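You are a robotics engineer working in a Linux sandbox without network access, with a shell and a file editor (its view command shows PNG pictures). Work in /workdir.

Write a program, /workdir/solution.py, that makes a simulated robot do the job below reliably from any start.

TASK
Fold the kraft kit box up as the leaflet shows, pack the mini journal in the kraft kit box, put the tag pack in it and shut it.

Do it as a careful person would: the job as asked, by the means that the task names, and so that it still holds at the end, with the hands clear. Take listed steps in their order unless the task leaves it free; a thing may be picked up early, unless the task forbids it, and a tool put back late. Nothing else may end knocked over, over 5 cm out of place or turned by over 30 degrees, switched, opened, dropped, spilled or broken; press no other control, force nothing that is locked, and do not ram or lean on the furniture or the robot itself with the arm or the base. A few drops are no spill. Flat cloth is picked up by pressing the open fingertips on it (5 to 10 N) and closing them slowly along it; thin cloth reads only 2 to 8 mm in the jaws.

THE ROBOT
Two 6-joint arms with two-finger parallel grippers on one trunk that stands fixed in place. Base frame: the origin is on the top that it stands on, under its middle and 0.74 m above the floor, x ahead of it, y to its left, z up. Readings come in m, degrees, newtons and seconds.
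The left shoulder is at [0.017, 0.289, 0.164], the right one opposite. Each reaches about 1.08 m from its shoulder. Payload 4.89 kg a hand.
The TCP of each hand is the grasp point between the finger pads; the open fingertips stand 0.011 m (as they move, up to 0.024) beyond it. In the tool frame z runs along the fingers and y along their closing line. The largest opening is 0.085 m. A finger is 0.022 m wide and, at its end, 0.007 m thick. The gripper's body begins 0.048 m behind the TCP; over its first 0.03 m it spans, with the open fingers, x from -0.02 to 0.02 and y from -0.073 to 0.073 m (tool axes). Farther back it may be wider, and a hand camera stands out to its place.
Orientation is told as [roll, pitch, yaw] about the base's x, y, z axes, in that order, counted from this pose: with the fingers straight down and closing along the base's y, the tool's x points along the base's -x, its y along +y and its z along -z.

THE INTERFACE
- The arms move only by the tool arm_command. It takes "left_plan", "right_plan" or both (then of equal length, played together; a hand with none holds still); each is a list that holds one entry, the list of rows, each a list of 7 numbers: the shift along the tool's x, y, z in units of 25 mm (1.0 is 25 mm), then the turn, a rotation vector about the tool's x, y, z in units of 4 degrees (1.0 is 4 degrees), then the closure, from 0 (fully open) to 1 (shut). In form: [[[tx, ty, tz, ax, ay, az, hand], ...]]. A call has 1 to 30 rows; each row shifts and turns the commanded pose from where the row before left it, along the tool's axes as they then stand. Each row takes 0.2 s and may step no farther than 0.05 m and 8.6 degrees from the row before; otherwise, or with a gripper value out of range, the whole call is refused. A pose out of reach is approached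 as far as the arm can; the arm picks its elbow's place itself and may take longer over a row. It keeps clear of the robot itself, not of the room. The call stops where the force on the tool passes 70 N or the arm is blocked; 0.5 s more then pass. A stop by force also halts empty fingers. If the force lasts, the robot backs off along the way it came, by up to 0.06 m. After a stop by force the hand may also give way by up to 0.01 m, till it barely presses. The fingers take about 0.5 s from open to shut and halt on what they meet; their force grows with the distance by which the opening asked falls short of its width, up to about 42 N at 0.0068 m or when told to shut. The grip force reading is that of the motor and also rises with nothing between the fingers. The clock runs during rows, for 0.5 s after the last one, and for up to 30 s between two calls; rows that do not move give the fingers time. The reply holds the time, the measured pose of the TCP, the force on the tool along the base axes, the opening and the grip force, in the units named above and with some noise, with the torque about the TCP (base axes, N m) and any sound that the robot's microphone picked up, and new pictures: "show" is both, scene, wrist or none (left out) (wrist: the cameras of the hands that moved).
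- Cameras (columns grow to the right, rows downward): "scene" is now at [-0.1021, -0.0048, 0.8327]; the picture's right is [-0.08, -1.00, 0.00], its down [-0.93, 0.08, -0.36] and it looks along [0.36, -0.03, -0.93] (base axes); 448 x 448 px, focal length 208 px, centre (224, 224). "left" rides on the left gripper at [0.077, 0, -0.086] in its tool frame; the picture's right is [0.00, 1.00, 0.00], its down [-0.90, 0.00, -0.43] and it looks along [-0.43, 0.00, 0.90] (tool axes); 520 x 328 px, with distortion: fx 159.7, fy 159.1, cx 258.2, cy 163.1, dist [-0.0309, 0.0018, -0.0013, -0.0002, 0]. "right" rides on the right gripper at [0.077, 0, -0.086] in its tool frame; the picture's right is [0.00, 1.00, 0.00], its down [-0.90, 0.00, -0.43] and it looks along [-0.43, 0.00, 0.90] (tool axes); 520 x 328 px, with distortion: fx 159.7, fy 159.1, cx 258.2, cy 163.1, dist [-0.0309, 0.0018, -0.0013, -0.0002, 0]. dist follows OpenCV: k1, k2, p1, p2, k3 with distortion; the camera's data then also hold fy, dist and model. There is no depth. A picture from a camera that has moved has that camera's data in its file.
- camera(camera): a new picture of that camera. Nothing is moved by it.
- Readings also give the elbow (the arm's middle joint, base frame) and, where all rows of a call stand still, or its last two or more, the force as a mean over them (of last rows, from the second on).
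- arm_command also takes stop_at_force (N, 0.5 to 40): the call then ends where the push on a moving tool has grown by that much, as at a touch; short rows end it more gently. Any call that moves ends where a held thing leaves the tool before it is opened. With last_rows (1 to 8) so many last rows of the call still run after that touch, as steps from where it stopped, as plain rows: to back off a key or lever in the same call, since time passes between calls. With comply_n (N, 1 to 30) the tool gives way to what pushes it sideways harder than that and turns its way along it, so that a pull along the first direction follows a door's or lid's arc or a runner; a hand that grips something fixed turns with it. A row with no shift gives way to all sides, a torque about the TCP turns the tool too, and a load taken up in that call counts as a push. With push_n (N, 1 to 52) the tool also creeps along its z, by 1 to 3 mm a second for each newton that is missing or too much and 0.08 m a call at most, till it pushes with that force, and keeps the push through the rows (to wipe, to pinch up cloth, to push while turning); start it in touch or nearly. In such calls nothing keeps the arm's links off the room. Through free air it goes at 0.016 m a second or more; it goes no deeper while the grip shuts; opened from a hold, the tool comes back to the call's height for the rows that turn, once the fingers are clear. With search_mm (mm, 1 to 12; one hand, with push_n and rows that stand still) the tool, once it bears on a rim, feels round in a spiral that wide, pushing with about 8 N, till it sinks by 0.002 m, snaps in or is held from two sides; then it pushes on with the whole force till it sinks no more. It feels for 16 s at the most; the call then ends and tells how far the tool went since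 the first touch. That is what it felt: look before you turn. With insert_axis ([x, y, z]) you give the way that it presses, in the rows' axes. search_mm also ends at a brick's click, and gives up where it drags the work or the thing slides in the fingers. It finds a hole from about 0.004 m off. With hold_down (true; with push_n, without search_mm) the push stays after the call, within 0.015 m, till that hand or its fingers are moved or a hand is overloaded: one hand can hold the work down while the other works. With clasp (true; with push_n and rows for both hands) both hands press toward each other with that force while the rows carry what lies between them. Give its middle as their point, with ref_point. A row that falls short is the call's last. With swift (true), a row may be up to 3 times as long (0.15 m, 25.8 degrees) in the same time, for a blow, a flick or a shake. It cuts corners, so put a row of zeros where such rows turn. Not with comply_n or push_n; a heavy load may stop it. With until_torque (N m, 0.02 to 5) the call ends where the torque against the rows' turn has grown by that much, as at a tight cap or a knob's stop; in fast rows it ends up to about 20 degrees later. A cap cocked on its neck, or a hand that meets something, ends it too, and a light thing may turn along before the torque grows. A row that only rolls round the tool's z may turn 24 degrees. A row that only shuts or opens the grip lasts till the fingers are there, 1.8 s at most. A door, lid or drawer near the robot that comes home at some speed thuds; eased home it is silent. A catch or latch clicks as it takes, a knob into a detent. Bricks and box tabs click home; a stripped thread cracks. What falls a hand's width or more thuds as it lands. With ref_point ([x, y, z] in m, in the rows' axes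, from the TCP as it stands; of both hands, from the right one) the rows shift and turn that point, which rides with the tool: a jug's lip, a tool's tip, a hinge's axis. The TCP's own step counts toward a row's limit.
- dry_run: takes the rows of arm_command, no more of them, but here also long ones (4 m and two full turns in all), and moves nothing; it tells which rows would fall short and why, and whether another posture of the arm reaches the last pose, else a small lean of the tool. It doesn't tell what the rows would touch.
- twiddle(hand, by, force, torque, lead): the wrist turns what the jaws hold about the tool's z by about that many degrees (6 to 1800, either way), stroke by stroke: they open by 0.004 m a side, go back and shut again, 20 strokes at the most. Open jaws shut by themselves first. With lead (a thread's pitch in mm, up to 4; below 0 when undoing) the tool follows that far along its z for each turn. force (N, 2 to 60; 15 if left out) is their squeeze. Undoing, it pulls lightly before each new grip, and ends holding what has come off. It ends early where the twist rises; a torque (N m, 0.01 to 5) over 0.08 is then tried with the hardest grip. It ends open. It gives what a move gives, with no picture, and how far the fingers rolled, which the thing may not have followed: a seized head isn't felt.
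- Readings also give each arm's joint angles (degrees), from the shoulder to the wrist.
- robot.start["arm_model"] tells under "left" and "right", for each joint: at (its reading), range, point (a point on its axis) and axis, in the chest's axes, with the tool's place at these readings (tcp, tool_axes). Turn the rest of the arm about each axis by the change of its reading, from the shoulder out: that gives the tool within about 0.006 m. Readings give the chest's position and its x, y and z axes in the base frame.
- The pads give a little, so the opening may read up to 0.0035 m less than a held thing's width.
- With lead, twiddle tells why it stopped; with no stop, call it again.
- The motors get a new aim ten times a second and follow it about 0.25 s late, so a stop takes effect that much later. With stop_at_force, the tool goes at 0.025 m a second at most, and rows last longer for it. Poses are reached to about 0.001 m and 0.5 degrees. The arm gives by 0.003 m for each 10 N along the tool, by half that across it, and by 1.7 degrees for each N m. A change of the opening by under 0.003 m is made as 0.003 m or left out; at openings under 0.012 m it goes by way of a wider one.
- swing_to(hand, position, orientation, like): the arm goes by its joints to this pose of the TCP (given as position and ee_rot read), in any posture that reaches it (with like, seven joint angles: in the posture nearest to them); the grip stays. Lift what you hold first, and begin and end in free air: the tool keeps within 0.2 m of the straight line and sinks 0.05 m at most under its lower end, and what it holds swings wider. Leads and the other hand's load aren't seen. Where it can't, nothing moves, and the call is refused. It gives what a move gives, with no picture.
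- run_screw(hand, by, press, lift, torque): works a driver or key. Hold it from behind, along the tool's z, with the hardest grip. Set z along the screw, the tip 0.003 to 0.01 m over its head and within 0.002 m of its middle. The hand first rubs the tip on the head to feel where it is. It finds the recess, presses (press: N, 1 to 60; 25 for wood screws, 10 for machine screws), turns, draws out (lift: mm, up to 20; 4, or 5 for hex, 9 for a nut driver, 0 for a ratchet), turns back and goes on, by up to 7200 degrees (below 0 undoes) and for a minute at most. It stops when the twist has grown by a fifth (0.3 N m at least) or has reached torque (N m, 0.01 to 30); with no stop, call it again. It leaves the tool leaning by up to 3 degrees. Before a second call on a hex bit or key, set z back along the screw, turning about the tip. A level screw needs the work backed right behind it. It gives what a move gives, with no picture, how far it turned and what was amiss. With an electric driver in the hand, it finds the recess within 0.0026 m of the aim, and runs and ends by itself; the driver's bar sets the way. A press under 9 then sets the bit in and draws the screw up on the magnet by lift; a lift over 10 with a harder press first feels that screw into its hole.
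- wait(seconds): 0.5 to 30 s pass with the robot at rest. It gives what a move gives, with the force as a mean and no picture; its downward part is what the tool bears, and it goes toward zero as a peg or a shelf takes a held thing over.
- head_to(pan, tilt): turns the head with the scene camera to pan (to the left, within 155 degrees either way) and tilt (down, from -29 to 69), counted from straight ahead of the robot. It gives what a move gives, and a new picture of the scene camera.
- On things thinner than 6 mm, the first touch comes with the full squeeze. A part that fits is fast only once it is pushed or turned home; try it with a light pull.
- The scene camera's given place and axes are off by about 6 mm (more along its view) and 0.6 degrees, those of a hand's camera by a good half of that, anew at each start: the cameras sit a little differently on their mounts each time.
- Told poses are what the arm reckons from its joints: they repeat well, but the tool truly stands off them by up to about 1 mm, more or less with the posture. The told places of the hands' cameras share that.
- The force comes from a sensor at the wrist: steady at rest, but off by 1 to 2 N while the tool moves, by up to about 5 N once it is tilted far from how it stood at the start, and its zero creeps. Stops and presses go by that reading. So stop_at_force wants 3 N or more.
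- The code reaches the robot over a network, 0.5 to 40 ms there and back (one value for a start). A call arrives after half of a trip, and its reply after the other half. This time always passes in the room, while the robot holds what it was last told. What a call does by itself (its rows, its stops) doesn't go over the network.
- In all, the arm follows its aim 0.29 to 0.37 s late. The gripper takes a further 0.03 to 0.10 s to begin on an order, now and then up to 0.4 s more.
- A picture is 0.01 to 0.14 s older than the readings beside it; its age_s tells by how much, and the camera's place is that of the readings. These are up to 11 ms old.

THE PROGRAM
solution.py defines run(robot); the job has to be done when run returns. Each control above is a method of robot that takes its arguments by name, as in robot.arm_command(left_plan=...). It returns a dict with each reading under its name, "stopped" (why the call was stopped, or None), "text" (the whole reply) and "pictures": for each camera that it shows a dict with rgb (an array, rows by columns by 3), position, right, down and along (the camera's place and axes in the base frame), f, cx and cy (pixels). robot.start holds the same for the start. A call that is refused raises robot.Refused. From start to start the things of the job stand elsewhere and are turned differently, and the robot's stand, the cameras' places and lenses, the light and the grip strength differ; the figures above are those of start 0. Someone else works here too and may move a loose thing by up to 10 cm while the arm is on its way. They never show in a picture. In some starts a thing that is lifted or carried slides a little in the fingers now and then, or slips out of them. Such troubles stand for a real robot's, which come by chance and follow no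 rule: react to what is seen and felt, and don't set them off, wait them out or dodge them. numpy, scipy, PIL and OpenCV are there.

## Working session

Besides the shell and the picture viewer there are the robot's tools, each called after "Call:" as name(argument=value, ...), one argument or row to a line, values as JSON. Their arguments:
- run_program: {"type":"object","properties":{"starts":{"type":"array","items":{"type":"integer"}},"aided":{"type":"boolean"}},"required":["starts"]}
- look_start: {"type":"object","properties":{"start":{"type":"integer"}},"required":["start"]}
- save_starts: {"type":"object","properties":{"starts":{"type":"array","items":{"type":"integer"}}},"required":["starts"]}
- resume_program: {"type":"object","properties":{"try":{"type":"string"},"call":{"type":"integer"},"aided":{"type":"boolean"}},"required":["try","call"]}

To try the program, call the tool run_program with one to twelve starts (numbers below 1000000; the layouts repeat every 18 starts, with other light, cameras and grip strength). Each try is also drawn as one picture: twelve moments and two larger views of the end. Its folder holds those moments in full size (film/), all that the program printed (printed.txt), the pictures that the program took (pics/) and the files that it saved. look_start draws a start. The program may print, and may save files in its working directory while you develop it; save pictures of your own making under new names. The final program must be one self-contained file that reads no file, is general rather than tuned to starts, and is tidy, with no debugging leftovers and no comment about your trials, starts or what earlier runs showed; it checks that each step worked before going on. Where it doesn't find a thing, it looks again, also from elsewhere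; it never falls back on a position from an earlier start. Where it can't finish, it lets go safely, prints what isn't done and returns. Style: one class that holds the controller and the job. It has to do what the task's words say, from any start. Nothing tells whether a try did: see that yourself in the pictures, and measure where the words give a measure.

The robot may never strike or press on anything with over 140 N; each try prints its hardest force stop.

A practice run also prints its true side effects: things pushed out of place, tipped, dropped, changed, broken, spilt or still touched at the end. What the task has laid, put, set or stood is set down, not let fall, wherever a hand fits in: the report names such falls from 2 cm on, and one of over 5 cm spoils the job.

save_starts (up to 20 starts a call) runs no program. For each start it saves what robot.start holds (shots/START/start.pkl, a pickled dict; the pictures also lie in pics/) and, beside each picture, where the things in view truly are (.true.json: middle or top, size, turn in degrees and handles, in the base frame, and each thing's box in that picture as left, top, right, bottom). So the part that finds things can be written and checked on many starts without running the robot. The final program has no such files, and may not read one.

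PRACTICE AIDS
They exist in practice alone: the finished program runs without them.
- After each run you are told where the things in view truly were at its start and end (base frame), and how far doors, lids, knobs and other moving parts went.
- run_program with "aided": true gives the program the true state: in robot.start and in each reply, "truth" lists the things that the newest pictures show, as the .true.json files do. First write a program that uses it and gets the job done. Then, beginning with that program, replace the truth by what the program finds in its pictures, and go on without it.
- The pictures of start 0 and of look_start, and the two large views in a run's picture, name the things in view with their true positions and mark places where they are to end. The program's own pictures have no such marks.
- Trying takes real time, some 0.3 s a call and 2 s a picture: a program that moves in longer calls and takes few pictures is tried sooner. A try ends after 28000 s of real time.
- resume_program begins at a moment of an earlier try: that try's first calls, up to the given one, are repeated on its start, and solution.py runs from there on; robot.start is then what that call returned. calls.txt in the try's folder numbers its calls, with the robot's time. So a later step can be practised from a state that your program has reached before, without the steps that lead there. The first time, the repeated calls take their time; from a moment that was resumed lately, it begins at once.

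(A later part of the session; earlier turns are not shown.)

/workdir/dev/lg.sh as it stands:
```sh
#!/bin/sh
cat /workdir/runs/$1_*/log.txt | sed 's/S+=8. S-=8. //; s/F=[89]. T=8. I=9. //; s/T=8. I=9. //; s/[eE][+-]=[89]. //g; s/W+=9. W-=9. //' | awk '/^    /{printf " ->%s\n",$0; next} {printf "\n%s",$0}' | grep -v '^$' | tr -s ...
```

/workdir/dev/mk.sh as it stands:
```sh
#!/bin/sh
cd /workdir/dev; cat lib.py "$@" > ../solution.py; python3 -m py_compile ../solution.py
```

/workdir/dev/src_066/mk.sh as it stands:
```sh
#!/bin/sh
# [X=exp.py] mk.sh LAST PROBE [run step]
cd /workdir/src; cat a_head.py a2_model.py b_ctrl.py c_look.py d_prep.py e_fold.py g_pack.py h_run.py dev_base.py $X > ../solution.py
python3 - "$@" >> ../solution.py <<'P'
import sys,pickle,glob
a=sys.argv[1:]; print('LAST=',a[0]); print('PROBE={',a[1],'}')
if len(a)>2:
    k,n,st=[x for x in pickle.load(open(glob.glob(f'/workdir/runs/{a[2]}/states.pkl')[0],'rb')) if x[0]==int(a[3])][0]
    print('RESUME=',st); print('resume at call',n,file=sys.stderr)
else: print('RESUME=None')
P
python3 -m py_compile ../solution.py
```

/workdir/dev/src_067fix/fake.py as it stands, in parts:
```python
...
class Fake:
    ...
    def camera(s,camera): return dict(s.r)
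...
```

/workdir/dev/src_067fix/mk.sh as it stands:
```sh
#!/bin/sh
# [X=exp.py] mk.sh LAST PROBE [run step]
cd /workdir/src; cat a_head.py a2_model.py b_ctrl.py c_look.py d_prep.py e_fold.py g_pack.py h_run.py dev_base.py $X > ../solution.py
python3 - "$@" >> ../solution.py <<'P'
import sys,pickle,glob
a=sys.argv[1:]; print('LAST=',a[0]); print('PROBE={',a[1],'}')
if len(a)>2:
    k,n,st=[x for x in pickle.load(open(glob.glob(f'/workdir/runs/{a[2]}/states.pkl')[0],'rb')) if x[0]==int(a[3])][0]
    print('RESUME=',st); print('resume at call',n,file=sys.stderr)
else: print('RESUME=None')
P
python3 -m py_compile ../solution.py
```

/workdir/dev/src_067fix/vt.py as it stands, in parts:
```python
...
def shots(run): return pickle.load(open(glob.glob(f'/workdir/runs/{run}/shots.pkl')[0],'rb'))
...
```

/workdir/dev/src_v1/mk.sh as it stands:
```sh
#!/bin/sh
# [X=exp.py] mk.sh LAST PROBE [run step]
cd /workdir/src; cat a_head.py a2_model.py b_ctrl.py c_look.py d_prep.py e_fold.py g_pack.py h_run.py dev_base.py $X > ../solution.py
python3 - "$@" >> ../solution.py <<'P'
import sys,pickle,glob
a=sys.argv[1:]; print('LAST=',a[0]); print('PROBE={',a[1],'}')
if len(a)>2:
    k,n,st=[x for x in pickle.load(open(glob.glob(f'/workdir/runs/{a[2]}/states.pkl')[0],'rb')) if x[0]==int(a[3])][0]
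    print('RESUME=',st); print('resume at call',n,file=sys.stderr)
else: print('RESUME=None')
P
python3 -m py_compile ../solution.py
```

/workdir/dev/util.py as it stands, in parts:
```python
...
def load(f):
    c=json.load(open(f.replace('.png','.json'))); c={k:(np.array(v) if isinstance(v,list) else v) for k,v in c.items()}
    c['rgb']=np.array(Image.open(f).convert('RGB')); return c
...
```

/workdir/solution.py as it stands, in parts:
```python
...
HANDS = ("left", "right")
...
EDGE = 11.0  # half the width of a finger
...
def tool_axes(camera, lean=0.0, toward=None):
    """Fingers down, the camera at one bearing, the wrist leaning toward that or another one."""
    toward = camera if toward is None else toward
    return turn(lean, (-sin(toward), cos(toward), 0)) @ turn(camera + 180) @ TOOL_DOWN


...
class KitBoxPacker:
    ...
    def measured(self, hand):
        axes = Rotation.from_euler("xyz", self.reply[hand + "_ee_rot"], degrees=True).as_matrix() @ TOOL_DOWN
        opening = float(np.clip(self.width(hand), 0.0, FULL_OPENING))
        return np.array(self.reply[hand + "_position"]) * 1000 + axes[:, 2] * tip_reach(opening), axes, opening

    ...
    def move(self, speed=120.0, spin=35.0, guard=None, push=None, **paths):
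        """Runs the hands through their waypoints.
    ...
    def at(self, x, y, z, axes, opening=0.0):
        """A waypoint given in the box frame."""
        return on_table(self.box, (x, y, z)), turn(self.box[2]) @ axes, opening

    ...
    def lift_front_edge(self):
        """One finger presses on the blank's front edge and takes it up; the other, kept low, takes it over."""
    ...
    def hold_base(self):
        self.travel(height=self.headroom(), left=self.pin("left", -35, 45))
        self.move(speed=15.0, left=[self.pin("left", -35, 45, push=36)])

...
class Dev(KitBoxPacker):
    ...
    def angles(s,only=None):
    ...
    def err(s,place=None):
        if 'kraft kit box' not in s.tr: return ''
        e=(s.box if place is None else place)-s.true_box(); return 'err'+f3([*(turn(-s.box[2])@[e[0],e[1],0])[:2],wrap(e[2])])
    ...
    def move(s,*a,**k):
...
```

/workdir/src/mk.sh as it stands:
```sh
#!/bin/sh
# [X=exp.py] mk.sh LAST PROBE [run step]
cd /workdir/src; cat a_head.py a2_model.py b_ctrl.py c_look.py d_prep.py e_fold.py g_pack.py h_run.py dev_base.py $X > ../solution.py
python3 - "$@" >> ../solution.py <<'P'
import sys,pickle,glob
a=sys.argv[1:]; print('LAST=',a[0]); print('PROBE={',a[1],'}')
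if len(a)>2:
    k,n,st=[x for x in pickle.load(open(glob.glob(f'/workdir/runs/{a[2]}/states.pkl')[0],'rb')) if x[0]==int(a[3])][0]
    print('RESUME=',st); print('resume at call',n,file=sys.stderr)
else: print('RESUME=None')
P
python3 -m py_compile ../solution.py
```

Call:
run_program(
  starts=[211,218,221,228],
  aided=true,
)

```text
start 211: the program ran to its end; ended at 893 s after 399 calls; force stops 0; side effects: none; picture: runs/070_start211/film.png
truly, at the start (base frame, m): kraft kit box middle [0.16, -0.04, 0.002], turned -104.0 degrees; mini journal middle [0.093, 0.245, 0.009], turned -176.0 degrees; kraft kit box inside top [0.162, -0.04, 0.003], turned -104.0 degrees; tag pack middle [0.095, -0.228, 0.008], turned -135.0 degrees; kit box leaflet middle [0.511, 0.06, 0.133], turned -78.0 degrees; kraft kit box left lid wing middle [0.352, 0.013, 0.002], turned to 0.0 degrees (shut 90.0, open 0.0); kraft kit box lid flap middle [0.404, -0.099, 0.002], turned to 0.0 degrees (shut 90.0, open 0.0); kraft kit box left back ear middle [0.27, 0.042, 0.002], turned to 0.0 degrees (shut 90.0, open 0.0); kraft kit box lid middle [0.327, -0.08, 0.002], turned to 0.0 degrees (shut 90.0, open 0.0)
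truly, at the end (base frame, m): kraft kit box inside top [0.286, -0.055, 0.003], turned 58.0 degrees; kraft kit box left lid wing middle [0.24, -0.122, 0.024], turned to 95.7 degrees (shut 90.0, open 0.0); kraft kit box right lid wing middle [0.326, 0.014, 0.024], turned to 96.2 degrees (shut 90.0, open 0.0); kraft kit box left side middle [0.241, -0.129, 0.021], turned to 89.4 degrees (shut 90.0, open 0.0); kraft kit box right side middle [0.334, 0.017, 0.021], turned to 89.4 degrees (shut 90.0, open 0.0); kraft kit box lid middle [0.281, -0.052, 0.039], turned to 94.5 degrees (shut 90.0, open 0.0); kraft kit box wall top middle [0.343, -0.092, 0.04], turned to 93.2 degrees (shut 90.0, open 0.0); kit box leaflet middle [0.525, 0.063, 0.133], turned -80.0 degrees; kraft kit box inner wall middle [0.34, -0.09, 0.021], turned to 87.4 degrees (shut 90.0, open 0.0); kraft kit box back wall middle [0.228, -0.019, 0.021], turned to 86.9 degrees (shut 90.0, open 0.0); kraft kit box front wall middle [0.346, -0.093, 0.021], turned to 89.3 degrees (shut 90.0, open 0.0)
truly, parts that move: kraft kit box left lid wing turns from 90 (shut) to 0 (open) degrees: 0 at the start, 0 to 163.5 on the way, 95.7 at the end; kraft kit box lid flap turns from 90 (shut) to 0 (open) degrees: 0 at the start, -1.1 to 107.2 on the way, 82.9 at the end; kraft kit box left back ear turns from 90 (shut) to 0 (open) degrees: 0 at the start, -48.3 to 150.1 on the way, 89.2 at the end; kraft kit box lid turns from 90 (shut) to 0 (open) degrees: 0 at the start, -0.2 to 94.6 on the way, 94.5 at the end; kraft kit box right back ear turns from 90 (shut) to 0 (open) degrees: 0 at the start, -48.4 to 151.9 on the way, 89.2 at the end; kraft kit box right lid wing turns from 90 (shut) to 0 (open) degrees: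 0 at the start, -0.1 to 164.4 on the way, 96.2 at the end; kraft kit box back wall turns from 90 (shut) to 0 (open) degrees: -0 at the start, -0.5 to 90.7 on the way, 86.9 at the end; kraft kit box left side turns from 90 (shut) to 0 (open) degrees: 0 at the start, 0 to 151.4 on the way, 89.4 at the end

start 218: the program ran to its end; ended at 357 s after 169 calls; force stops 1, the hardest at 70 N; side effects: none; picture: runs/070_start218/film.png
truly, at the start (base frame, m): kraft kit box middle [0.195, 0.011, 0.002], turned 102.0 degrees; mini journal middle [0.194, -0.279, 0.009], turned 28.0 degrees; kraft kit box inside top [0.194, 0.011, 0.003], turned 102.0 degrees; tag pack middle [0.209, 0.187, 0.008], turned -54.0 degrees; kraft kit box inner wall middle [0.326, 0.04, 0.002], turned to 0.0 degrees (shut 90.0, open 0.0); kraft kit box wall top middle [0.305, 0.035, 0.002], turned to -0.0 degrees (shut 90.0, open 0.0); kraft kit box right front ear middle [0.261, 0.134, 0.002], turned to 0.0 degrees (shut 90.0, open 0.0); kraft kit box front wall middle [0.282, 0.03, 0.002], turned to -0.0 degrees (shut 90.0, open 0.0); kraft kit box left front ear middle [0.306, -0.073, 0.002], turned to 0.0 degrees (shut 90.0, open 0.0); kraft kit box right side middle [0.173, 0.115, 0.002], turned to 0.0 degrees (shut 90.0, open 0.0)
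truly, at the end (base frame, m): kraft kit box middle [0.153, 0.073, 0.002], turned 48.0 degrees; mini journal middle [0.301, -0.274, 0.009], turned 11.0 degrees; kraft kit box inside top [0.152, 0.074, 0.003], turned 48.0 degrees; tag pack middle [0.304, 0.274, 0.008], turned -28.0 degrees; kraft kit box right side middle [0.215, 0.141, 0.021], turned to 75.1 degrees (shut 90.0, open 0.0); kraft kit box right back ear middle [0.156, 0.204, 0.018], turned to -21.5 degrees (shut 90.0, open 0.0); kraft kit box right front ear middle [0.249, 0.078, 0.026], turned to 84.6 degrees (shut 90.0, open 0.0); kraft kit box inner wall middle [0.232, 0.002, 0.054], turned to 0.0 degrees (shut 90.0, open 0.0); kraft kit box right lid wing middle [0.088, 0.262, 0.002], turned to 0.0 degrees (shut 90.0, open 0.0); kraft kit box wall top middle [0.225, 0.007, 0.033], turned to 20.6 degrees (shut 90.0, open 0.0); kraft kit box front wall middle [0.214, 0.017, 0.016], turned to 46.5 degrees (shut 90.0, open 0.0)
truly, parts that move: kraft kit box inner wall turns from 90 (shut) to 0 (open) degrees: 0 at the start, -0.1 to 13.3 on the way, 0 at the end; kraft kit box wall top turns from 90 (shut) to 0 (open) degrees: -0 at the start, -0.1 to 46.4 on the way, 20.6 at the end; kraft kit box right front ear turns from 90 (shut) to 0 (open) degrees: 0 at the start, -46.6 to 146.2 on the way, 84.6 at the end; kraft kit box front wall turns from 90 (shut) to 0 (open) degrees: -0 at the start, -0 to 72.3 on the way, 46.5 at the end; kraft kit box left front ear turns from 90 (shut) to 0 (open) degrees: 0 at the start, -45 to 145 on the way, 83.8 at the end; kraft kit box right side turns from 90 (shut) to 0 (open) degrees: 0 at the start, 0 to 151 on the way, 75.1 at the end; kraft kit box left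 side turns from 90 (shut) to 0 (open) degrees: 0 at the start, 0 to 150.5 on the way, 75.1 at the end; kraft kit box left back ear turns from 90 (shut) to 0 (open) degrees: 0 at the start, -44.9 to 0.1 on the way, -16.1 at the end
Trying to fold the front wall up: stopped in row 15 (right hand): the force on the tool passed its limit at 70 N (the readings are from after the stop); the commanded pose is now the measured one.
Trying to fold the front wall up: no two edges of the blank are in reach.
Trying to fold the front wall up: no two edges of the blank are in reach.
Trying to fold the front wall up: no two edges of the blank are in reach.

start 221: the program ran to its end; ended at 803 s after 374 calls; force stops 0; side effects: none; picture: runs/070_start221/film.png
truly, at the start (base frame, m): kraft kit box middle [0.182, -0.083, 0.002], turned 81.0 degrees; mini journal middle [0.188, -0.261, 0.009], turned -142.0 degrees; kraft kit box inside top [0.18, -0.083, 0.003], turned 81.0 degrees; tag pack middle [0.16, 0.242, 0.008], turned -107.0 degrees; kraft kit box right front ear middle [0.288, 0.007, 0.002], turned to 0.0 degrees (shut 90.0, open 0.0); kraft kit box inner wall middle [0.314, -0.105, 0.002], turned to 0.0 degrees (shut 90.0, open 0.0)
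truly, at the end (base frame, m): kraft kit box inside top [0.286, -0.056, 0.003], turned 58.0 degrees; kraft kit box left lid wing middle [0.24, -0.122, 0.025], turned to 97.5 degrees (shut 90.0, open 0.0); kraft kit box right lid wing middle [0.326, 0.014, 0.025], turned to 95.6 degrees (shut 90.0, open 0.0); kraft kit box right side middle [0.333, 0.017, 0.021], turned to 89.2 degrees (shut 90.0, open 0.0); kraft kit box left side middle [0.241, -0.13, 0.021], turned to 89.2 degrees (shut 90.0, open 0.0); kraft kit box lid middle [0.281, -0.053, 0.039], turned to 94.2 degrees (shut 90.0, open 0.0); kraft kit box wall top middle [0.343, -0.092, 0.04], turned to 92.0 degrees (shut 90.0, open 0.0); kraft kit box inner wall middle [0.34, -0.09, 0.021], turned to 88.6 degrees (shut 90.0, open 0.0); kraft kit box back wall middle [0.228, -0.019, 0.021], turned to 86.9 degrees (shut 90.0, open 0.0); kraft kit box front wall middle [0.346, -0.094, 0.021], turned to 89.3 degrees (shut 90.0, open 0.0); kit box leaflet middle [-0.207, -0.044, 0.133], turned 95.0 degrees
truly, parts that move: kraft kit box right front ear turns from 90 (shut) to 0 (open) degrees: 0 at the start, -42 to 146.4 on the way, 89.5 at the end; kraft kit box inner wall turns from 90 (shut) to 0 (open) degrees: 0 at the start, -0.2 to 103.9 on the way, 88.6 at the end; kraft kit box left front ear turns from 90 (shut) to 0 (open) degrees: 0 at the start, -49.6 to 146.6 on the way, 89.5 at the end; kraft kit box front wall turns from 90 (shut) to 0 (open) degrees: -0 at the start, -0 to 90.7 on the way, 89.3 at the end; kraft kit box wall top turns from 90 (shut) to 0 (open) degrees: -0 at the start, -0.1 to 98.5 on the way, 92 at the end; kraft kit box left side turns from 90 (shut) to 0 (open) degrees: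 0 at the start, 0 to 151.7 on the way, 89.2 at the end; kraft kit box right side turns from 90 (shut) to 0 (open) degrees: 0 at the start, 0 to 149.8 on the way, 89.2 at the end; kraft kit box left back ear turns from 90 (shut) to 0 (open) degrees: 0 at the start, -49.6 to 149.1 on the way, 89.3 at the end

start 228: the program ran to its end; ended at 817 s after 388 calls; force stops 0; side effects: none; picture: runs/070_start228/film.png
truly, at the start (base frame, m): kraft kit box middle [0.22, 0.061, 0.002], turned 54.0 degrees; mini journal middle [0.111, -0.19, 0.009], turned 143.0 degrees; kraft kit box inside top [0.218, 0.062, 0.003], turned 54.0 degrees; tag pack middle [0.21, 0.351, 0.008], turned -75.0 degrees; pink t-shirt middle [0.162, 0.775, 0.023], its own corners (two of the hem, then the upper outer ends) [[0.107, 0.823, 0.035], [0.258, 0.825, 0.002], [0.176, 0.679, 0.001], [0.088, 0.806, 0.027]], the middle of its top edge [0.096, 0.82, 0.002], 25% lying open; kraft kit box inner wall middle [0.329, -0.017, 0.002], turned to 0.0 degrees (shut 90.0, open 0.0); kraft kit box right front ear middle [0.354, 0.095, 0.002], turned to -0.0 degrees (shut 90.0, open 0.0); kraft kit box wall top middle [0.31, -0.004, 0.002], turned to -0.0 degrees (shut 90.0, open 0.0); kraft kit box front wall middle [0.292, 0.01, 0.002], turned to -0.0 degrees (shut 90.0, open 0.0); kraft kit box right side middle [0.281, 0.148, 0.002], turned to 0.0 degrees (shut 90.0, open 0.0); kraft kit box left front ear middle [0.231, -0.077, 0.002], turned to 0.0 degrees (shut 90.0, open 0.0); kraft kit box left side middle [0.158, -0.025, 0.002], turned to 0.0 degrees (shut 90.0, open 0.0); kraft kit box right back ear middle [0.209, 0.199, 0.002], turned to 0.0 degrees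 (shut 90.0, open 0.0); kraft kit box back wall middle [0.147, 0.113, 0.002], turned to -0.0 degrees (shut 90.0, open 0.0)
truly, at the end (base frame, m): kraft kit box inside top [0.285, -0.057, 0.003], turned 58.0 degrees; kraft kit box left lid wing middle [0.241, -0.124, 0.025], turned to 97.6 degrees (shut 90.0, open 0.0); kraft kit box right lid wing middle [0.325, 0.013, 0.025], turned to 94.1 degrees (shut 90.0, open 0.0); kraft kit box left side middle [0.241, -0.132, 0.021], turned to 89.2 degrees (shut 90.0, open 0.0); kraft kit box right side middle [0.332, 0.016, 0.021], turned to 89.2 degrees (shut 90.0, open 0.0); kraft kit box lid middle [0.281, -0.054, 0.039], turned to 93.9 degrees (shut 90.0, open 0.0); kraft kit box wall top middle [0.343, -0.092, 0.041], turned to 85.7 degrees (shut 90.0, open 0.0); kraft kit box inner wall middle [0.34, -0.091, 0.022], turned to 95.0 degrees (shut 90.0, open 0.0); kraft kit box back wall middle [0.227, -0.021, 0.021], turned to 87.3 degrees (shut 90.0, open 0.0); kraft kit box front wall middle [0.346, -0.094, 0.021], turned to 89.3 degrees (shut 90.0, open 0.0)
truly, parts that move: kraft kit box inner wall turns from 90 (shut) to 0 (open) degrees: 0 at the start, 0 to 128.7 on the way, 95 at the end; kraft kit box right front ear turns from 90 (shut) to 0 (open) degrees: -0 at the start, -45.5 to 145.6 on the way, 89.5 at the end; kraft kit box wall top turns from 90 (shut) to 0 (open) degrees: -0 at the start, -0.1 to 98.5 on the way, 85.7 at the end; kraft kit box front wall turns from 90 (shut) to 0 (open) degrees: -0 at the start, -0 to 90.7 on the way, 89.3 at the end; kraft kit box right side turns from 90 (shut) to 0 (open) degrees: 0 at the start, 0 to 150.6 on the way, 89.2 at the end; kraft kit box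 left front ear turns from 90 (shut) to 0 (open) degrees: 0 at the start, -42.4 to 147.6 on the way, 89.5 at the end; kraft kit box left side turns from 90 (shut) to 0 (open) degrees: 0 at the start, 0 to 149.9 on the way, 89.2 at the end; kraft kit box right back ear turns from 90 (shut) to 0 (open) degrees: 0 at the start, -45.4 to 151.5 on the way, 89.3 at the end
```

```bash
cd /workdir; ./lg.sh 070
```

```text
== 070_start211
 [0] min[95 241 -85] tag[102 -229 -46]err[7 -1 -1] fb 0.61 [163 -42 167] err[-3.5 1.6 -0.1] min[293 275 -39]err[-6 -1 -1] tag[112 -280 -48]err[-3 5 0] tag[301 -305 -91]err[-1 6 0] fb 0.66 [181 -17 -120] err[0.7 4.2 -0.2] fb 0.68 [208 15 -35] err[3.4 -0.8 0.1] cal[-1.0 -0.2 -0.1] [1] S-88 E--23 e--23 [2] S+88 E+-23 e+-23 [3] S-80 E-86 [4] S+80 E+85 [5] S+88 S-88 [6] F52 T57 I16 [7] click2 F89 T94 I84 [8] e-87 [9] e+88 [10] [11] err[-2.7 0.2 0.4] T91 I88 W-96 [12] W+97 [13] err[-2.7 0.4 -0.3] [14] err[-2.8 0.2 -0.3] min[298 279 -37] inbox@48 [0 -34 0] 0.66 true[-2 -33 59 0] err[-2.8 0.3 -0.3] B44 P56 inbox@3 [-6 -33 0] 0.69 true[-5 -33 12 0] inbox@16 [-6 -28 0] 0.52 true[-5 -33 12 0] [15] err[-2.8 0.3 -0.3] tag[302 -311 -91] inbox@48 [-2 39 -3] 0.82 true[-3 39 58 0] err[-2.8 0.3 -0.3] inbox@3 [-4 39 0] 0.82 true[-5 38 11 0] inbox@16 [-3 27 -3] 0.59 true[-5 38 11 0] inbox@29 [-9 16 0] 0.51 true[-5 38 11 0] [16] err[-2.9 0.3 -0.3] inbox@3 [-6 -33 0] 0.70 true[-5 -34 12 0] inbox@16 [-6 -22 0] 0.58 true[-5 -34 12 0] err[-2.7 0.3 -0.3] inbox@3 [-4 39 0] 0.82 true[-5 38 11 0] inbox@16 [-6 27 0] 0.59 true[-5 38 11 0] inbox@29 [-9 16 0] 0.50 true[-5 38 11 0] [17] B87 L94 P85 [18]
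  DONE S+89 S-89 E+90 E-90 F89 T93 I87 e+89 e-89 B87 L94 W+96 W-96 P83
== 070_start218
 [0] min[193 -281 -63] tag[210 187 36] fb 0.84 [195 13 12] err[-0.1 1.6 0.2] min[269 -275 -75] min[300 -275 -79] tag[304 272 62] fb 0.70 [210 22 -35] err[-1.6 1.6 -0.0] cal[0.0 0.2 -0.3] [1] S-87 E--21 e--21 [2] S+88 E+-22 e+-22 [3] S-80 E-84 [4] S+80 E+84 [5] S+88 S-88 [6]
  !! raise_front_wall 284s |lF[-3 2 7] |R [39.2 -14.0 39.2] stops so far: 1, the hardest at 70 N stopped in row 15 (right hand): the force on the tool passed its limit at 70 N (the readings are from after the stop); the commanded pose is now the measured one
 
  !! let_go 285s |L [-33.9 45.8 5.4] F[-1 2 5] |R [39.3 -13.6 39.4] stops so far: 1, the hardest at 70 N
 
  !! let_go 287s |L [-36.3 58.5 52.9] |R [38.4 -13.8 88.8] stops so far: 1, the hardest at 70 N
 
  !! let_go 288s |L [-36.6 58.6 74.7] F[0 2 0] |R [38.5 -13.7 88.7] stops so far: 1, the hardest at 70 N
 
  !! look_at_box.travel 292s |L [-0.7 105.2 168.8] e[-0.7 0.2 -1.2] |R [0.2 -104.7 169.5] stops so far: 1, the hardest at 70 N
 
  !! overviews.travel 301s |L [-52.9 121.4 278.8] e[-0.9 0.1 -1.2] |R [122.7 -122.8 279.4] stops so far: 1, the hardest at 70 N
  fb 0.56 [152 73 -43] err[-0.8 -1.3 -0.7]
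  !! look_at_box.travel 330s |L [-0.6 104.8 169.0] |R [-0.2 -104.1 169.6] stops so far: 1, the hardest at 70 N
  mv[-59 52 -7] S+75 S-75 F46 T21
  !! find_item.travel 336s |R [353.4 -146.9 159.4] e[-0.2 1.1 -0.6] stops so far: 1, the hardest at 70 N
  min[301 -273 -79]
  !! find_item.travel 340s |L [-17.5 258.6 158.9] e[-0.8 -0.0 -1.1] stops so far: 1, the hardest at 70 N
  tag[303 273 62]
  FAIL RuntimeError('stopped in row 15 (right hand): the force on the tool passed its limit at 70 N (the readings are from after the stop); the commanded pose is now the measured one')
 
  !! let_go 343s |L [-17.5 258.6 158.9] |R [353.5 -146.7 159.4] stops so far: 1, the hardest at 70 N
 
  !! let_go 345s |L [-17.3 258.8 209.0] |R [353.2 -147.0 209.3] stops so far: 1, the hardest at 70 N
 
  !! let_go 346s |L [-17.5 258.8 209.0] |R [353.3 -146.9 209.3] stops so far: 1, the hardest at 70 N
 
  FAIL RuntimeError('no two edges of the blank are in reach')
 
  !! let_go 347s |L [-17.5 258.8 209.0] |R [353.3 -146.9 209.3] stops so far: 1, the hardest at 70 N
 
  !! let_go 349s |L [-17.4 258.6 259.0] |R [353.7 -146.9 259.0] stops so far: 1, the hardest at 70 N
 
  !! let_go 350s |L [-17.4 258.6 258.8] |R [353.7 -146.9 258.9] stops so far: 1, the hardest at 70 N
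 
  FAIL RuntimeError('no two edges of the blank are in reach')
 
  !! let_go 351s |L [-17.5 258.6 258.8] |R [353.7 -146.9 258.9] stops so far: 1, the hardest at 70 N
 
  !! let_go 353s |L [-17.6 258.3 308.8] |R [353.6 -147.0 309.2] stops so far: 1, the hardest at 70 N
 
  !! let_go 354s |L [-17.6 258.3 308.8] |R [353.9 -146.9 309.1] stops so far: 1, the hardest at 70 N
 
  FAIL RuntimeError('no two edges of the blank are in reach')
 
  !! let_go 355s |L [-17.6 258.3 308.8] |R [353.8 -147.0 309.1] stops so far: 1, the hardest at 70 N
 
  !! let_go 356s |L [-17.6 259.1 358.3] |R [353.4 -147.1 358.6] stops so far: 1, the hardest at 70 N
 
  !! let_go 357s |L [-17.7 259.0 358.4] |R [353.4 -147.0 358.5] stops so far: 1, the hardest at 70 N
 
  GAVE UP
== 070_start221
 [0] min[188 -266 -53]err[-0 -5 -1] tag[160 244 -18] fb 0.59 [181 -82 -10] err[-1.0 0.6 -0.3] min[310 -310 -80] tag[301 269 10] fb 0.65 [210 20 -35] err[-0.8 0.7 0.2] cal[-0.5 0.2 0.1] [1] S-88 E--24 e--24 [2] S+87 E+-19 e+-19 [3] S-80 E-85 [4] S+79 E+84 [5] S+87 S-88 [6] F52 T57 I16 [7] click2 F89 T92 I87 [8] e-86 [9] e+88 [10] [11] err[-2.6 0.5 0.1] T89 I90 W-98 [12] W+96 [13] [14] min[307 -310 -80] inbox@48 [-2 -32 0] 0.73 true[-3 -32 59 0] B44 P56 inbox@3 [-6 -34 3] 0.68 true[-4 -33 12 0] inbox@16 [-4 -38 0] 0.57 true[-4 -33 12 0] [15] tag[299 269 10] inbox@48 [-3 39 0] 0.81 true[-3 38 59 0] inbox@3 [-3 38 0] 0.83 true[-3 37 11 0] inbox@16 [-4 27 0] 0.59 true[-3 37 11 0] inbox@29 [-8 16 0] 0.52 true[-3 37 11 0] [16] inbox@3 [-4 -36 0] 0.68 true[-5 -35 12 0] inbox@16 [-6 -44 0] 0.59 true[-5 -35 12 0] inbox@3 [-3 38 0] 0.83 true[-3 37 11 0] inbox@16 [-4 27 0] 0.59 true[-3 37 11 0] inbox@29 [-3 16 -3] 0.52 true[-3 37 11 0] [17] B87 L94 P86 [18] T92
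  DONE S+89 S-89 E+90 E-90 F89 T92 I89 e+89 e-89 B87 L94 W+96 W-98 P83
== 070_start228
 [0] min[109 -189 53] tag[206 346 13]err[-4 -5 -2] fb 0.50 [213 58 -36] err[-3.4 -6.7 -0.3] min[303 -278 15] tag[305 294 12] fb 0.51 [212 42 -40] err[-2.5 -6.6 -0.3] fb 0.49 [207 18 -37] err[-2.7 -7.2 -0.5] cal[-0.4 -0.2 -0.2] [1] S-87 E--19 e--19 [2] S+87 E+-21 e+-21 [3] S-79 E-85 [4] S+80 E+84 [5] S+88 S-87 [6] F52 T56 I14 [7] click2 F89 T88 I91 [8] e-86 [9] e+88 [10] T85 I94 [11] err[-2.5 -0.1 -0.1] W-98 [12] T81 I98 W+94 [13] [14] min[302 -275 15] inbox@48 [-2 -32 0] 0.68 true[-3 -32 59 -0] B45 P56 inbox@3 [-4 -34 0] 0.70 true[-5 -33 12 -0] inbox@16 [-4 -39 0] 0.56 true[-5 -33 12 -0] [15] tag[308 289 12] inbox@48 [-2 39 0] 0.84 true[-2 39 58 -0] inbox@3 [-4 38 0] 0.81 true[-5 37 11 -0] inbox@16 [-3 44 3] 0.60 true[-5 37 11 -0] inbox@29 [-9 16 0] 0.53 true[-5 37 11 -0] [16] inbox@3 [-6 -34 0] 0.70 true[-6 -34 12 -0] inbox@16 [-6 -24 0] 0.59 true[-6 -34 12 -0] inbox@3 [-4 38 0] 0.81 true[-5 37 11 -0] inbox@16 [-3 44 3] 0.60 true[-5 37 11 -0] inbox@29 [-9 16 0] 0.53 true[-5 37 11 -0] [17] B88 L93 P86 [18] T86 I95
  DONE S+89 S-89 E+90 E-90 F89 T86 I95 e+89 e-89 B87 L94 W+94 W-98 P84
```

```bash
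cd /workdir/runs; grep -A14 "\[6\]" 070_start218/moves.txt | cut -c1-190; echo; grep -A11 "\[6\]" 070_start221/moves.txt | cut -c1-190; python3 - <<'E'
import pickle
for sh in pickle.load(open('070_start211/shots.pkl','rb')):
    t=sh['truth'].get('kit box leaflet'); print(sh['step'],int(sh['t']),t and (t['centre'][:2],t['yaw']),end=' | ')
E
```

```text
## [6] call 121 fold the front wall up
hold_base.travel 253s |L [-35.0 45.6 54.2]
hold_base.descend 255s |L [-34.4 44.5 12.2]
hold_base 257s |L [-34.5 44.9 4.9] e[0.5 -0.1 9.9] F[-8 0 32]
lift_front_edge.travel 261s |lF[-7 0 32] |R [176.5 -5.5 54.6] w27.1
lift_front_edge.descend 264s |lF[-7 0 32] |R [176.4 -5.0 6.0] w27.1
lift_front_edge 265s |lF[-7 0 32] |R [170.0 -4.5 0.8] e[1.0 0.5 0.5] F[2 -0 3] w26.9
lift_front_edge 267s |lF[-7 0 32] |R [166.1 -4.5 1.1] e[2.4 0.5 0.8] F[9 2 1] w27.1
lift_front_edge 269s |lF[-7 1 32] |R [164.3 -5.0 7.6] e[1.9 0.0 0.1] F[7 0 0] w30.0
lift_front_edge 271s |lF[-7 0 32] |R [165.2 -6.1 7.4] e[2.6 -1.1 -0.1] F[9 -5 -0] w27.6
lift_front_edge 275s |lF[-7 1 32] |R [127.9 -4.1 54.1] F[4 1 -1] w29.5
raise_front_wall 280s |lF[-5 1 36] |R [65.1 -15.3 70.4]
##  !! raise_front_wall 284s |lF[-3 2 7] |R [39.2 -14.0 39.2] stops so far: 1, the hardest at 70 N stopped in row 15 (right hand): the force on the tool passed its limit at 70 N (the reading
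##  !! let_go 285s |L [-33.9 45.8 5.4] F[-1 2 5] |R [39.3 -13.6 39.4] stops so far: 1, the hardest at 70 N
##  !! let_go 287s |L [-36.3 58.5 52.9] |R [38.4 -13.8 88.8] stops so far: 1, the hardest at 70 N

## [6] call 113 fold the front wall up
hold_base.travel 236s |L [-34.8 44.6 55.5]
hold_base.descend 239s |L [-34.4 44.9 11.6]
hold_base 240s |L [-34.2 44.8 4.6] e[0.8 -0.2 9.6] F[-8 -1 32]
lift_front_edge.travel 245s |lF[-8 -1 32] |R [175.8 -5.2 56.0] e[-0.7 -0.2 1.0] w26.6
lift_front_edge.descend 248s |lF[-7 -1 32] |R [176.7 -5.5 5.5] w26.6
lift_front_edge 249s |lF[-7 -1 32] |R [169.2 -4.7 1.0] F[-1 -1 3] w26.6
lift_front_edge 251s |lF[-7 -1 32] |R [167.0 -4.1 1.1] e[3.4 0.9 0.8] F[10 0 2] w26.6
lift_front_edge 253s |lF[-7 -0 32] |R [165.3 -4.8 7.1] e[3.0 0.2 -0.4] F[9 -1 2] w29.5
lift_front_edge 255s |lF[-7 -0 32] |R [166.1 -6.8 6.9] e[3.5 -1.8 -0.6] F[11 -6 2] w28.1
lift_front_edge 258s |lF[-7 0 32] |R [129.3 -5.4 53.4] e[1.8 -0.4 -0.1] F[4 -2 2] w27.4
raise_front_wall 261s |lF[-7 0 32] |R [65.5 -15.2 70.0] F[2 -1 1]
0 5 ([0.511, 0.06], -78.0) | 0 31 ([0.511, 0.06], -78.0) | 0 56 ([0.511, 0.06], -78.0) | 0 75 ([0.511, 0.06], -78.0) | 0 109 ([0.511, 0.06], -78.0) | 0 142 ([0.511, 0.06], -78.0) | 0 152 ([0.511, 0.06], -78.0) | 0 157 ([0.511, 0.06], -78.0) | 0 160 ([0.511, 0.06], -78.0) | 0 165 ([0.511, 0.06], -78.0) | 0 175 ([0.511, 0.06], -78.0) | 0 180 ([0.511, 0.06], -78.0) | 0 183 ([0.511, 0.06], -78.0) | 0 188 ([0.511, 0.06], -78.0) | 1 218 ([0.511, 0.06], -78.0) | 2 247 ([0.511, 0.06], -78.0) | 3 271 ([0.511, 0.06], -78.0) | 4 296 ([0.511, 0.06], -78.0) | 5 309 ([0.511, 0.06], -78.0) | 6 356 ([0.511, 0.06], -78.0) | 7 409 ([0.511, 0.06], -78.0) | 8 431 ([0.511, 0.06], -78.0) | 8 456 ([0.511, 0.06], -78.0) | 9 480 ([0.511, 0.06], -78.0) | 10 520 ([0.511, 0.06], -78.0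) | 11 583 ([0.511, 0.06], -78.0) | 12 647 ([0.511, 0.06], -78.0) | 13 667 ([0.511, 0.06], -78.0) | 13 706 ([0.511, 0.06], -78.0) | 14 710 ([0.511, 0.06], -78.0) | 14 716 ([0.511, 0.06], -78.0) | 14 736 ([0.511, 0.06], -78.0) | 14 751 ([0.511, 0.06], -78.0) | 15 756 ([0.511, 0.06], -78.0) | 15 762 ([0.511, 0.06], -78.0) | 15 785 ([0.511, 0.06], -78.0) | 15 799 ([0.511, 0.06], -78.0) | 16 804 ([0.511, 0.06], -78.0) | 16 809 ([0.511, 0.06], -78.0) | 17 871 ([0.511, 0.06], -78.0) | 18 892 ([0.525, 0.063], -80.0) | 
```

View /workdir/runs/070_start218/film.png

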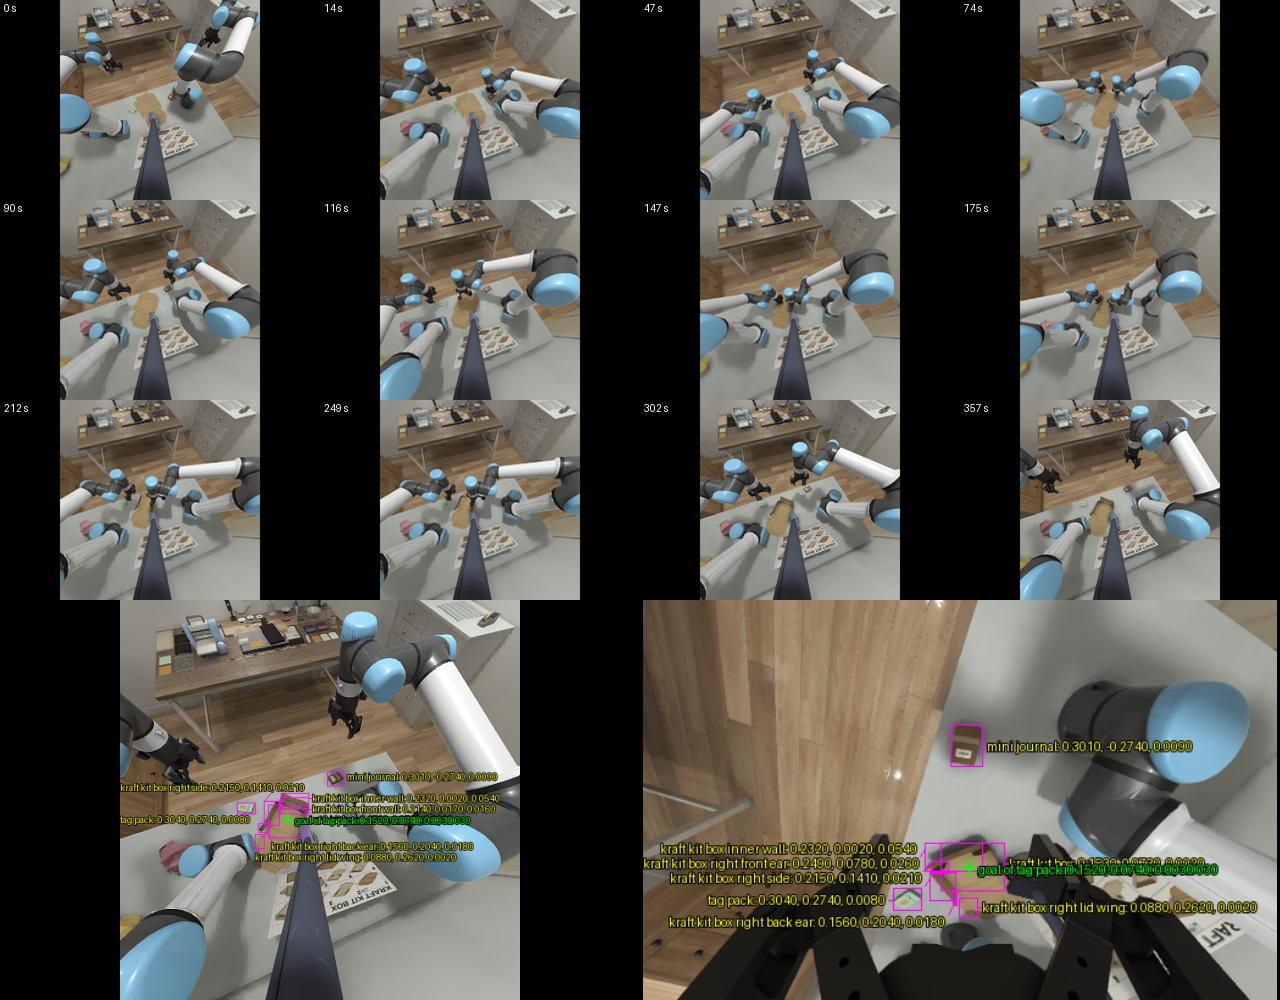

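```bash
cd /workdir/src; cat > x6.py <<'E'
class Dev(Dev):
    def raise_front_wall(self):
        def finger(*spots):
            return [self.at(x + EDGE, -15, z, tool_axes(0)) for x, z in spots]
        self.hold_base()
        self.lift_front_edge()
        for spot in ((104,55),(94, 61), (85,65),(76, 68), (68, 72), (61,71),(54, 70)):
            self.move(speed=40.0, right=finger(spot))
        raise SystemError
E
X=x6.py sh mk.sh 6 "'raise_front_wall':'SEFTI','lift_front_edge':'SEFTI'" 070_start218 6; echo "ONCE=True" >> ../solution.py; python3 - <<'E'
from PIL import Image
import glob
d='/workdir/runs/070_start218/'
print(sorted(glob.glob(d+'pics/*.png'))[-12:])
E
```

```text
['/workdir/runs/070_start218/pics/138_right.png', '/workdir/runs/070_start218/pics/147_left.png', '/workdir/runs/070_start218/pics/148_right.png', '/workdir/runs/070_start218/pics/170_left.png', '/workdir/runs/070_start218/pics/171_right.png', '/workdir/runs/070_start218/pics/175_left.png', '/workdir/runs/070_start218/pics/176_right.png', '/workdir/runs/070_start218/pics/177_scene.png', '/workdir/runs/070_start218/pics/181_left.png', '/workdir/runs/070_start218/pics/182_right.png', '/workdir/runs/070_start218/pics/185_right.png', '/workdir/runs/070_start218/pics/188_left.png']resume at call 121
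```

Call:
resume_program(
  try="070_start218",
  call=121,
  aided=true,
)

```text
start 218: the program ran to its end; ended at 281 s after 41 calls; force stops 0; side effects: kit box is still touched; kit box inner is still touched; picture: runs/071_start218/film.png
truly, at the start (base frame, m): kraft kit box middle [0.195, 0.011, 0.002], turned 102.0 degrees; mini journal middle [0.194, -0.279, 0.009], turned 28.0 degrees; kraft kit box inside top [0.194, 0.011, 0.003], turned 102.0 degrees; tag pack middle [0.209, 0.187, 0.008], turned -54.0 degrees; kraft kit box inner wall middle [0.326, 0.04, 0.002], turned to 0.0 degrees (shut 90.0, open 0.0); kraft kit box wall top middle [0.305, 0.035, 0.002], turned to -0.0 degrees (shut 90.0, open 0.0); kraft kit box right front ear middle [0.261, 0.134, 0.002], turned to 0.0 degrees (shut 90.0, open 0.0); kraft kit box front wall middle [0.282, 0.03, 0.002], turned to -0.0 degrees (shut 90.0, open 0.0); kraft kit box left front ear middle [0.306, -0.073, 0.002], turned to 0.0 degrees (shut 90.0, open 0.0); kraft kit box right side middle [0.173, 0.115, 0.002], turned to 0.0 degrees (shut 90.0, open 0.0)
truly, at the end (base frame, m): kraft kit box middle [0.212, 0.021, 0.001], turned 54.0 degrees; mini journal middle [0.301, -0.274, 0.009], turned 11.0 degrees; kraft kit box inside top [0.211, 0.022, 0.003], turned 54.0 degrees; tag pack middle [0.304, 0.274, 0.008], turned -28.0 degrees; kraft kit box inner wall middle [0.261, -0.014, 0.06], turned to 6.8 degrees (shut 90.0, open 0.0); kraft kit box right side middle [0.263, 0.092, 0.021], turned to 86.5 degrees (shut 90.0, open 0.0); kraft kit box wall top middle [0.272, -0.022, 0.043], turned to 44.0 degrees (shut 90.0, open 0.0); kraft kit box front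 wall middle [0.271, -0.022, 0.021], turned to 79.7 degrees (shut 90.0, open 0.0); kraft kit box back wall middle [0.14, 0.072, 0.002], turned to 0.3 degrees (shut 90.0, open 0.0); kraft kit box left front ear middle [0.229, -0.07, 0.023], turned to 88.1 degrees (shut 90.0, open 0.0); kraft kit box left side middle [0.161, -0.051, 0.021], turned to 85.9 degrees (shut 90.0, open 0.0); kraft kit box lid middle [0.072, 0.121, 0.002], turned to -0.0 degrees (shut 90.0, open 0.0); kraft kit box right lid wing middle [0.126, 0.201, 0.002], turned to -0.0 degrees (shut 90.0, open 0.0); kraft kit box left lid wing middle [0.014, 0.044, 0.002], turned to 0.2 degrees (shut 90.0, open 0.0); kraft kit box lid flap middle [0.008, 0.167, 0.002], turned to -0.0 degrees (shut 90.0, open 0.0); kit box leaflet middle [-0.206, -0.018, 0.133], turned 87.0 degrees
truly, parts that move: kraft kit box inner wall turns from 90 (shut) to 0 (open) degrees: 0 at the start, 0 to 14.1 on the way, 6.8 at the end; kraft kit box wall top turns from 90 (shut) to 0 (open) degrees: -0 at the start, -0.1 to 53 on the way, 44 at the end; kraft kit box right front ear turns from 90 (shut) to 0 (open) degrees: 0 at the start, -46.6 to 146.2 on the way, 84.4 at the end; kraft kit box front wall turns from 90 (shut) to 0 (open) degrees: -0 at the start, -0 to 79.7 on the way, 79.7 at the end; kraft kit box left front ear turns from 90 (shut) to 0 (open) degrees: 0 at the start, -45 to 145 on the way, 88.1 at the end; kraft kit box right side turns from 90 (shut) to 0 (open) degrees: 0 at the start, 0 to 151 on the way, 86.5 at the end; kraft kit box left side turns from 90 (shut) to 0 (open) degrees: 0 at the start, 0 to 150.5 on the way, 85.9 at the end; kraft kit box left back ear turns from 90 (shut) to 0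 (open) degrees: 0 at the start, -44.9 to 0.1 on the way, -20.9 at the end
```

```bash
cd /workdir/runs; cat 071_start218/moves.txt | cut -c1-210
```

```text
## [6] call 0 fold the front wall up
hold_base.travel 252s |L [-34.9 45.3 54.8]
hold_base.descend 255s |L [-34.7 45.3 12.0]
hold_base 257s |L [-34.7 45.4 5.0] e[0.3 0.4 10.0] F[-8 -0 32]
lift_front_edge.travel 261s |lF[-8 0 32] |R [176.4 -4.9 55.4] w27.6
lift_front_edge.descend 264s |lF[-7 0 32] |R [176.6 -5.7 5.3] w27.6
lift_front_edge 265s |lF[-8 0 32] |R [169.0 -4.5 1.0] F[0 -0 2] w27.6 -> S+88 S-88 E+84 E-84 F0 T-0 I0 err[-0.1 -0.0 -0.2]
lift_front_edge 267s |lF[-7 1 32] |R [166.0 -4.2 1.3] e[2.3 0.8 1.1] F[9 1 2] w27.6 -> S+88 S-88 E+84 E-84 F0 T-0 I0 err[-0.1 -0.0 -0.2]
lift_front_edge 268s |lF[-7 1 32] |R [164.3 -4.2 7.6] e[1.9 0.8 0.1] F[6 2 -1] w28.1 -> S+88 S-88 E+84 E-84 F6 T4 I3 err[-0.1 -0.0 0.1]
lift_front_edge 270s |lF[-7 1 32] |R [165.4 -5.4 8.0] e[2.8 -0.4 0.5] F[9 -5 -1] w28.1 -> S+88 S-88 E+84 E-84 F5 T4 I3 err[-0.1 -0.0 0.1]
lift_front_edge 273s |lF[-7 1 32] |R [128.2 -4.8 53.1] F[4 -2 0] w28.1 -> S+88 S-88 E+84 E-84 F20 T48 I14 err[-0.1 -0.0 0.1]
raise_front_wall 274s |lF[-7 1 32] |R [115.5 -13.5 56.0] e[0.5 1.5 1.0] F[4 2 2] -> S+88 S-88 E+84 E-84 F30 T52 I10 err[-0.1 -0.0 0.1]
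raise_front_wall 275s |lF[-7 1 32] |R [104.9 -13.8 61.4] e[-0.1 1.2 0.4] F[3 1 0] -> S+88 S-88 E+84 E-84 F40 T53 I10 err[-0.1 -0.0 0.1]
raise_front_wall 276s |lF[-7 1 32] |R [95.7 -14.0 65.2] F[3 2 1] -> S+87 S-87 E+84 E-84 F50 T51 I9 err[-0.1 -0.0 0.1]
raise_front_wall 278s |lF[-7 1 32] |R [86.5 -13.6 68.0] e[-0.5 1.4 0.0] F[3 -1 0] -> S+87 S-86 E+84 E-85 F60 T48 I8 err[-0.1 -0.0 0.1]
raise_front_wall 279s |lF[-6 1 31] |R [78.7 -13.9 71.2] e[-0.3 1.1 -0.8] F[2 -1 0] -> S+87 S-86 E+84 E-86 F68 T44 I7 err[-0.1 -0.0 0.1]
raise_front_wall 280s |lF[-7 1 32] |R [71.2 -13.8 70.9] e[-0.8 1.2 -0.1] F[1 -0 2] -> S+86 S-86 E+84 E-87 F74 T44 I7 err[-0.1 -0.0 0.1]
raise_front_wall 281s |lF[-7 1 32] |R [64.5 -13.8 69.7] e[-0.5 1.2 -0.3] F[2 1 0] -> S+86 S-86 E+84 E-88 F80 T44 I7 err[-0.1 -0.0 0.1]
## FAIL SystemError()
```

```bash
cd /workdir/src; sed -n 121,136p ../runs/070_start218/calls.txt | tr '\n' ';'; cat > x6.py <<'E'
class Dev(Dev):
    def fold(self,*a):
        self.aim = {hand: self.measured(hand) for hand in HANDS}
        for c in ('scene','left','right'): self.robot.camera(camera=c)
        print(self.angles('SEFTI'),self.err(),self.reply['right_wrist_force'],self.reply['left_wrist_force'])
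        raise SystemError
E
X=x6.py sh mk.sh 6 "" 070_start218 6; echo "ONCE=True" >> ../solution.py
```

```text
121 250.6 s camera;122 252.8 s arm_command;123 255.2 s arm_command;124 257.1 s arm_command;125 261.3 s arm_command;126 263.9 s arm_command;127 265.4 s arm_command;128 267.0 s arm_command;129 269.0 s arm_command;130 271.1 s arm_command;131 274.7 s arm_command;132 277.7 s arm_command;133 279.1 s arm_command;134 279.9 s arm_command;135 283.6 s arm_command;136 285.1 s arm_command;resume at call 121
```

Call:
resume_program(
  try="070_start218",
  call=132,
  aided=true,
)

```text
start 218: the program ran to its end; ended at 278 s after 3 calls; force stops 0; side effects: kit box is still touched; kit box inner is still touched; picture: runs/072_start218/film.png
truly, at the start (base frame, m): kraft kit box middle [0.195, 0.011, 0.002], turned 102.0 degrees; mini journal middle [0.194, -0.279, 0.009], turned 28.0 degrees; kraft kit box inside top [0.194, 0.011, 0.003], turned 102.0 degrees; tag pack middle [0.209, 0.187, 0.008], turned -54.0 degrees; kraft kit box inner wall middle [0.326, 0.04, 0.002], turned to 0.0 degrees (shut 90.0, open 0.0); kraft kit box wall top middle [0.305, 0.035, 0.002], turned to -0.0 degrees (shut 90.0, open 0.0); kraft kit box right front ear middle [0.261, 0.134, 0.002], turned to 0.0 degrees (shut 90.0, open 0.0); kraft kit box front wall middle [0.282, 0.03, 0.002], turned to -0.0 degrees (shut 90.0, open 0.0); kraft kit box left front ear middle [0.306, -0.073, 0.002], turned to 0.0 degrees (shut 90.0, open 0.0); kraft kit box right side middle [0.173, 0.115, 0.002], turned to 0.0 degrees (shut 90.0, open 0.0)
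truly, at the end (base frame, m): kraft kit box middle [0.201, 0.029, 0.002], turned 54.0 degrees; mini journal middle [0.301, -0.274, 0.009], turned 11.0 degrees; kraft kit box inside top [0.2, 0.03, 0.003], turned 54.0 degrees; tag pack middle [0.304, 0.274, 0.008], turned -28.0 degrees; kraft kit box inner wall middle [0.26, -0.015, 0.064], turned to 4.3 degrees (shut 90.0, open 0.0); kraft kit box right side middle [0.253, 0.099, 0.021], turned to 86.5 degrees (shut 90.0, open 0.0); kraft kit box wall top middle [0.266, -0.019, 0.042], turned to 32.1 degrees (shut 90.0, open 0.0); kraft kit box front wall middle [0.262, -0.016, 0.02], turned to 72.4 degrees (shut 90.0, open 0.0); kraft kit box right back ear middle [0.188, 0.157, 0.02], turned to -21.6 degrees (shut 90.0, open 0.0); kraft kit box back wall middle [0.13, 0.081, 0.002], turned to 0.1 degrees (shut 90.0, open 0.0); kraft kit box right front ear middle [0.293, 0.04, 0.022], turned to 87.3 degrees (shut 90.0, open 0.0); kraft kit box left side middle [0.149, -0.042, 0.021], turned to 86.0 degrees (shut 90.0, open 0.0); kraft kit box left back ear middle [0.075, 0.003, 0.02], turned to -20.8 degrees (shut 90.0, open 0.0); kraft kit box lid middle [0.062, 0.131, 0.002], turned to -0.1 degrees (shut 90.0, open 0.0); kraft kit box right lid wing middle [0.118, 0.21, 0.002], turned to -0.0 degrees (shut 90.0, open 0.0); kraft kit box left lid wing middle [0.003, 0.055, 0.002], turned to 0.2 degrees (shut 90.0, open 0.0)
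truly, parts that move: kraft kit box inner wall turns from 90 (shut) to 0 (open) degrees: 0 at the start, 0 to 13.3 on the way, 4.3 at the end; kraft kit box wall top turns from 90 (shut) to 0 (open) degrees: -0 at the start, -0.1 to 46.4 on the way, 32.1 at the end; kraft kit box right front ear turns from 90 (shut) to 0 (open) degrees: 0 at the start, 0 to 87.3 on the way, 87.3 at the end; kraft kit box front wall turns from 90 (shut) to 0 (open) degrees: -0 at the start, -0 to 72.4 on the way, 72.4 at the end; kraft kit box left front ear turns from 90 (shut) to 0 (open) degrees: 0 at the start, 0 to 87.1 on the way, 87.1 at the end; kraft kit box right side turns from 90 (shut) to 0 (open) degrees: 0 at the start, 0 to 87.9 on the way, 86.5 at the end; kraft kit box left side turns from 90 (shut) to 0 (open) degrees: 87.7 at the start, 86 to 87.7 on the way, 86 at the end; kraft kit box right back ear turns from 90 (shut) to 0 (open) degrees: -21.6 at the start, -21.6 to -21.6 on the way, -21.6 at the end
S+86 S-86 E+87 E-87 F72 T32 I4 err[13.5 -0.2 0.6] [1.1, -1.5, 1.8] [0.4, 2.2, 5.6]
```

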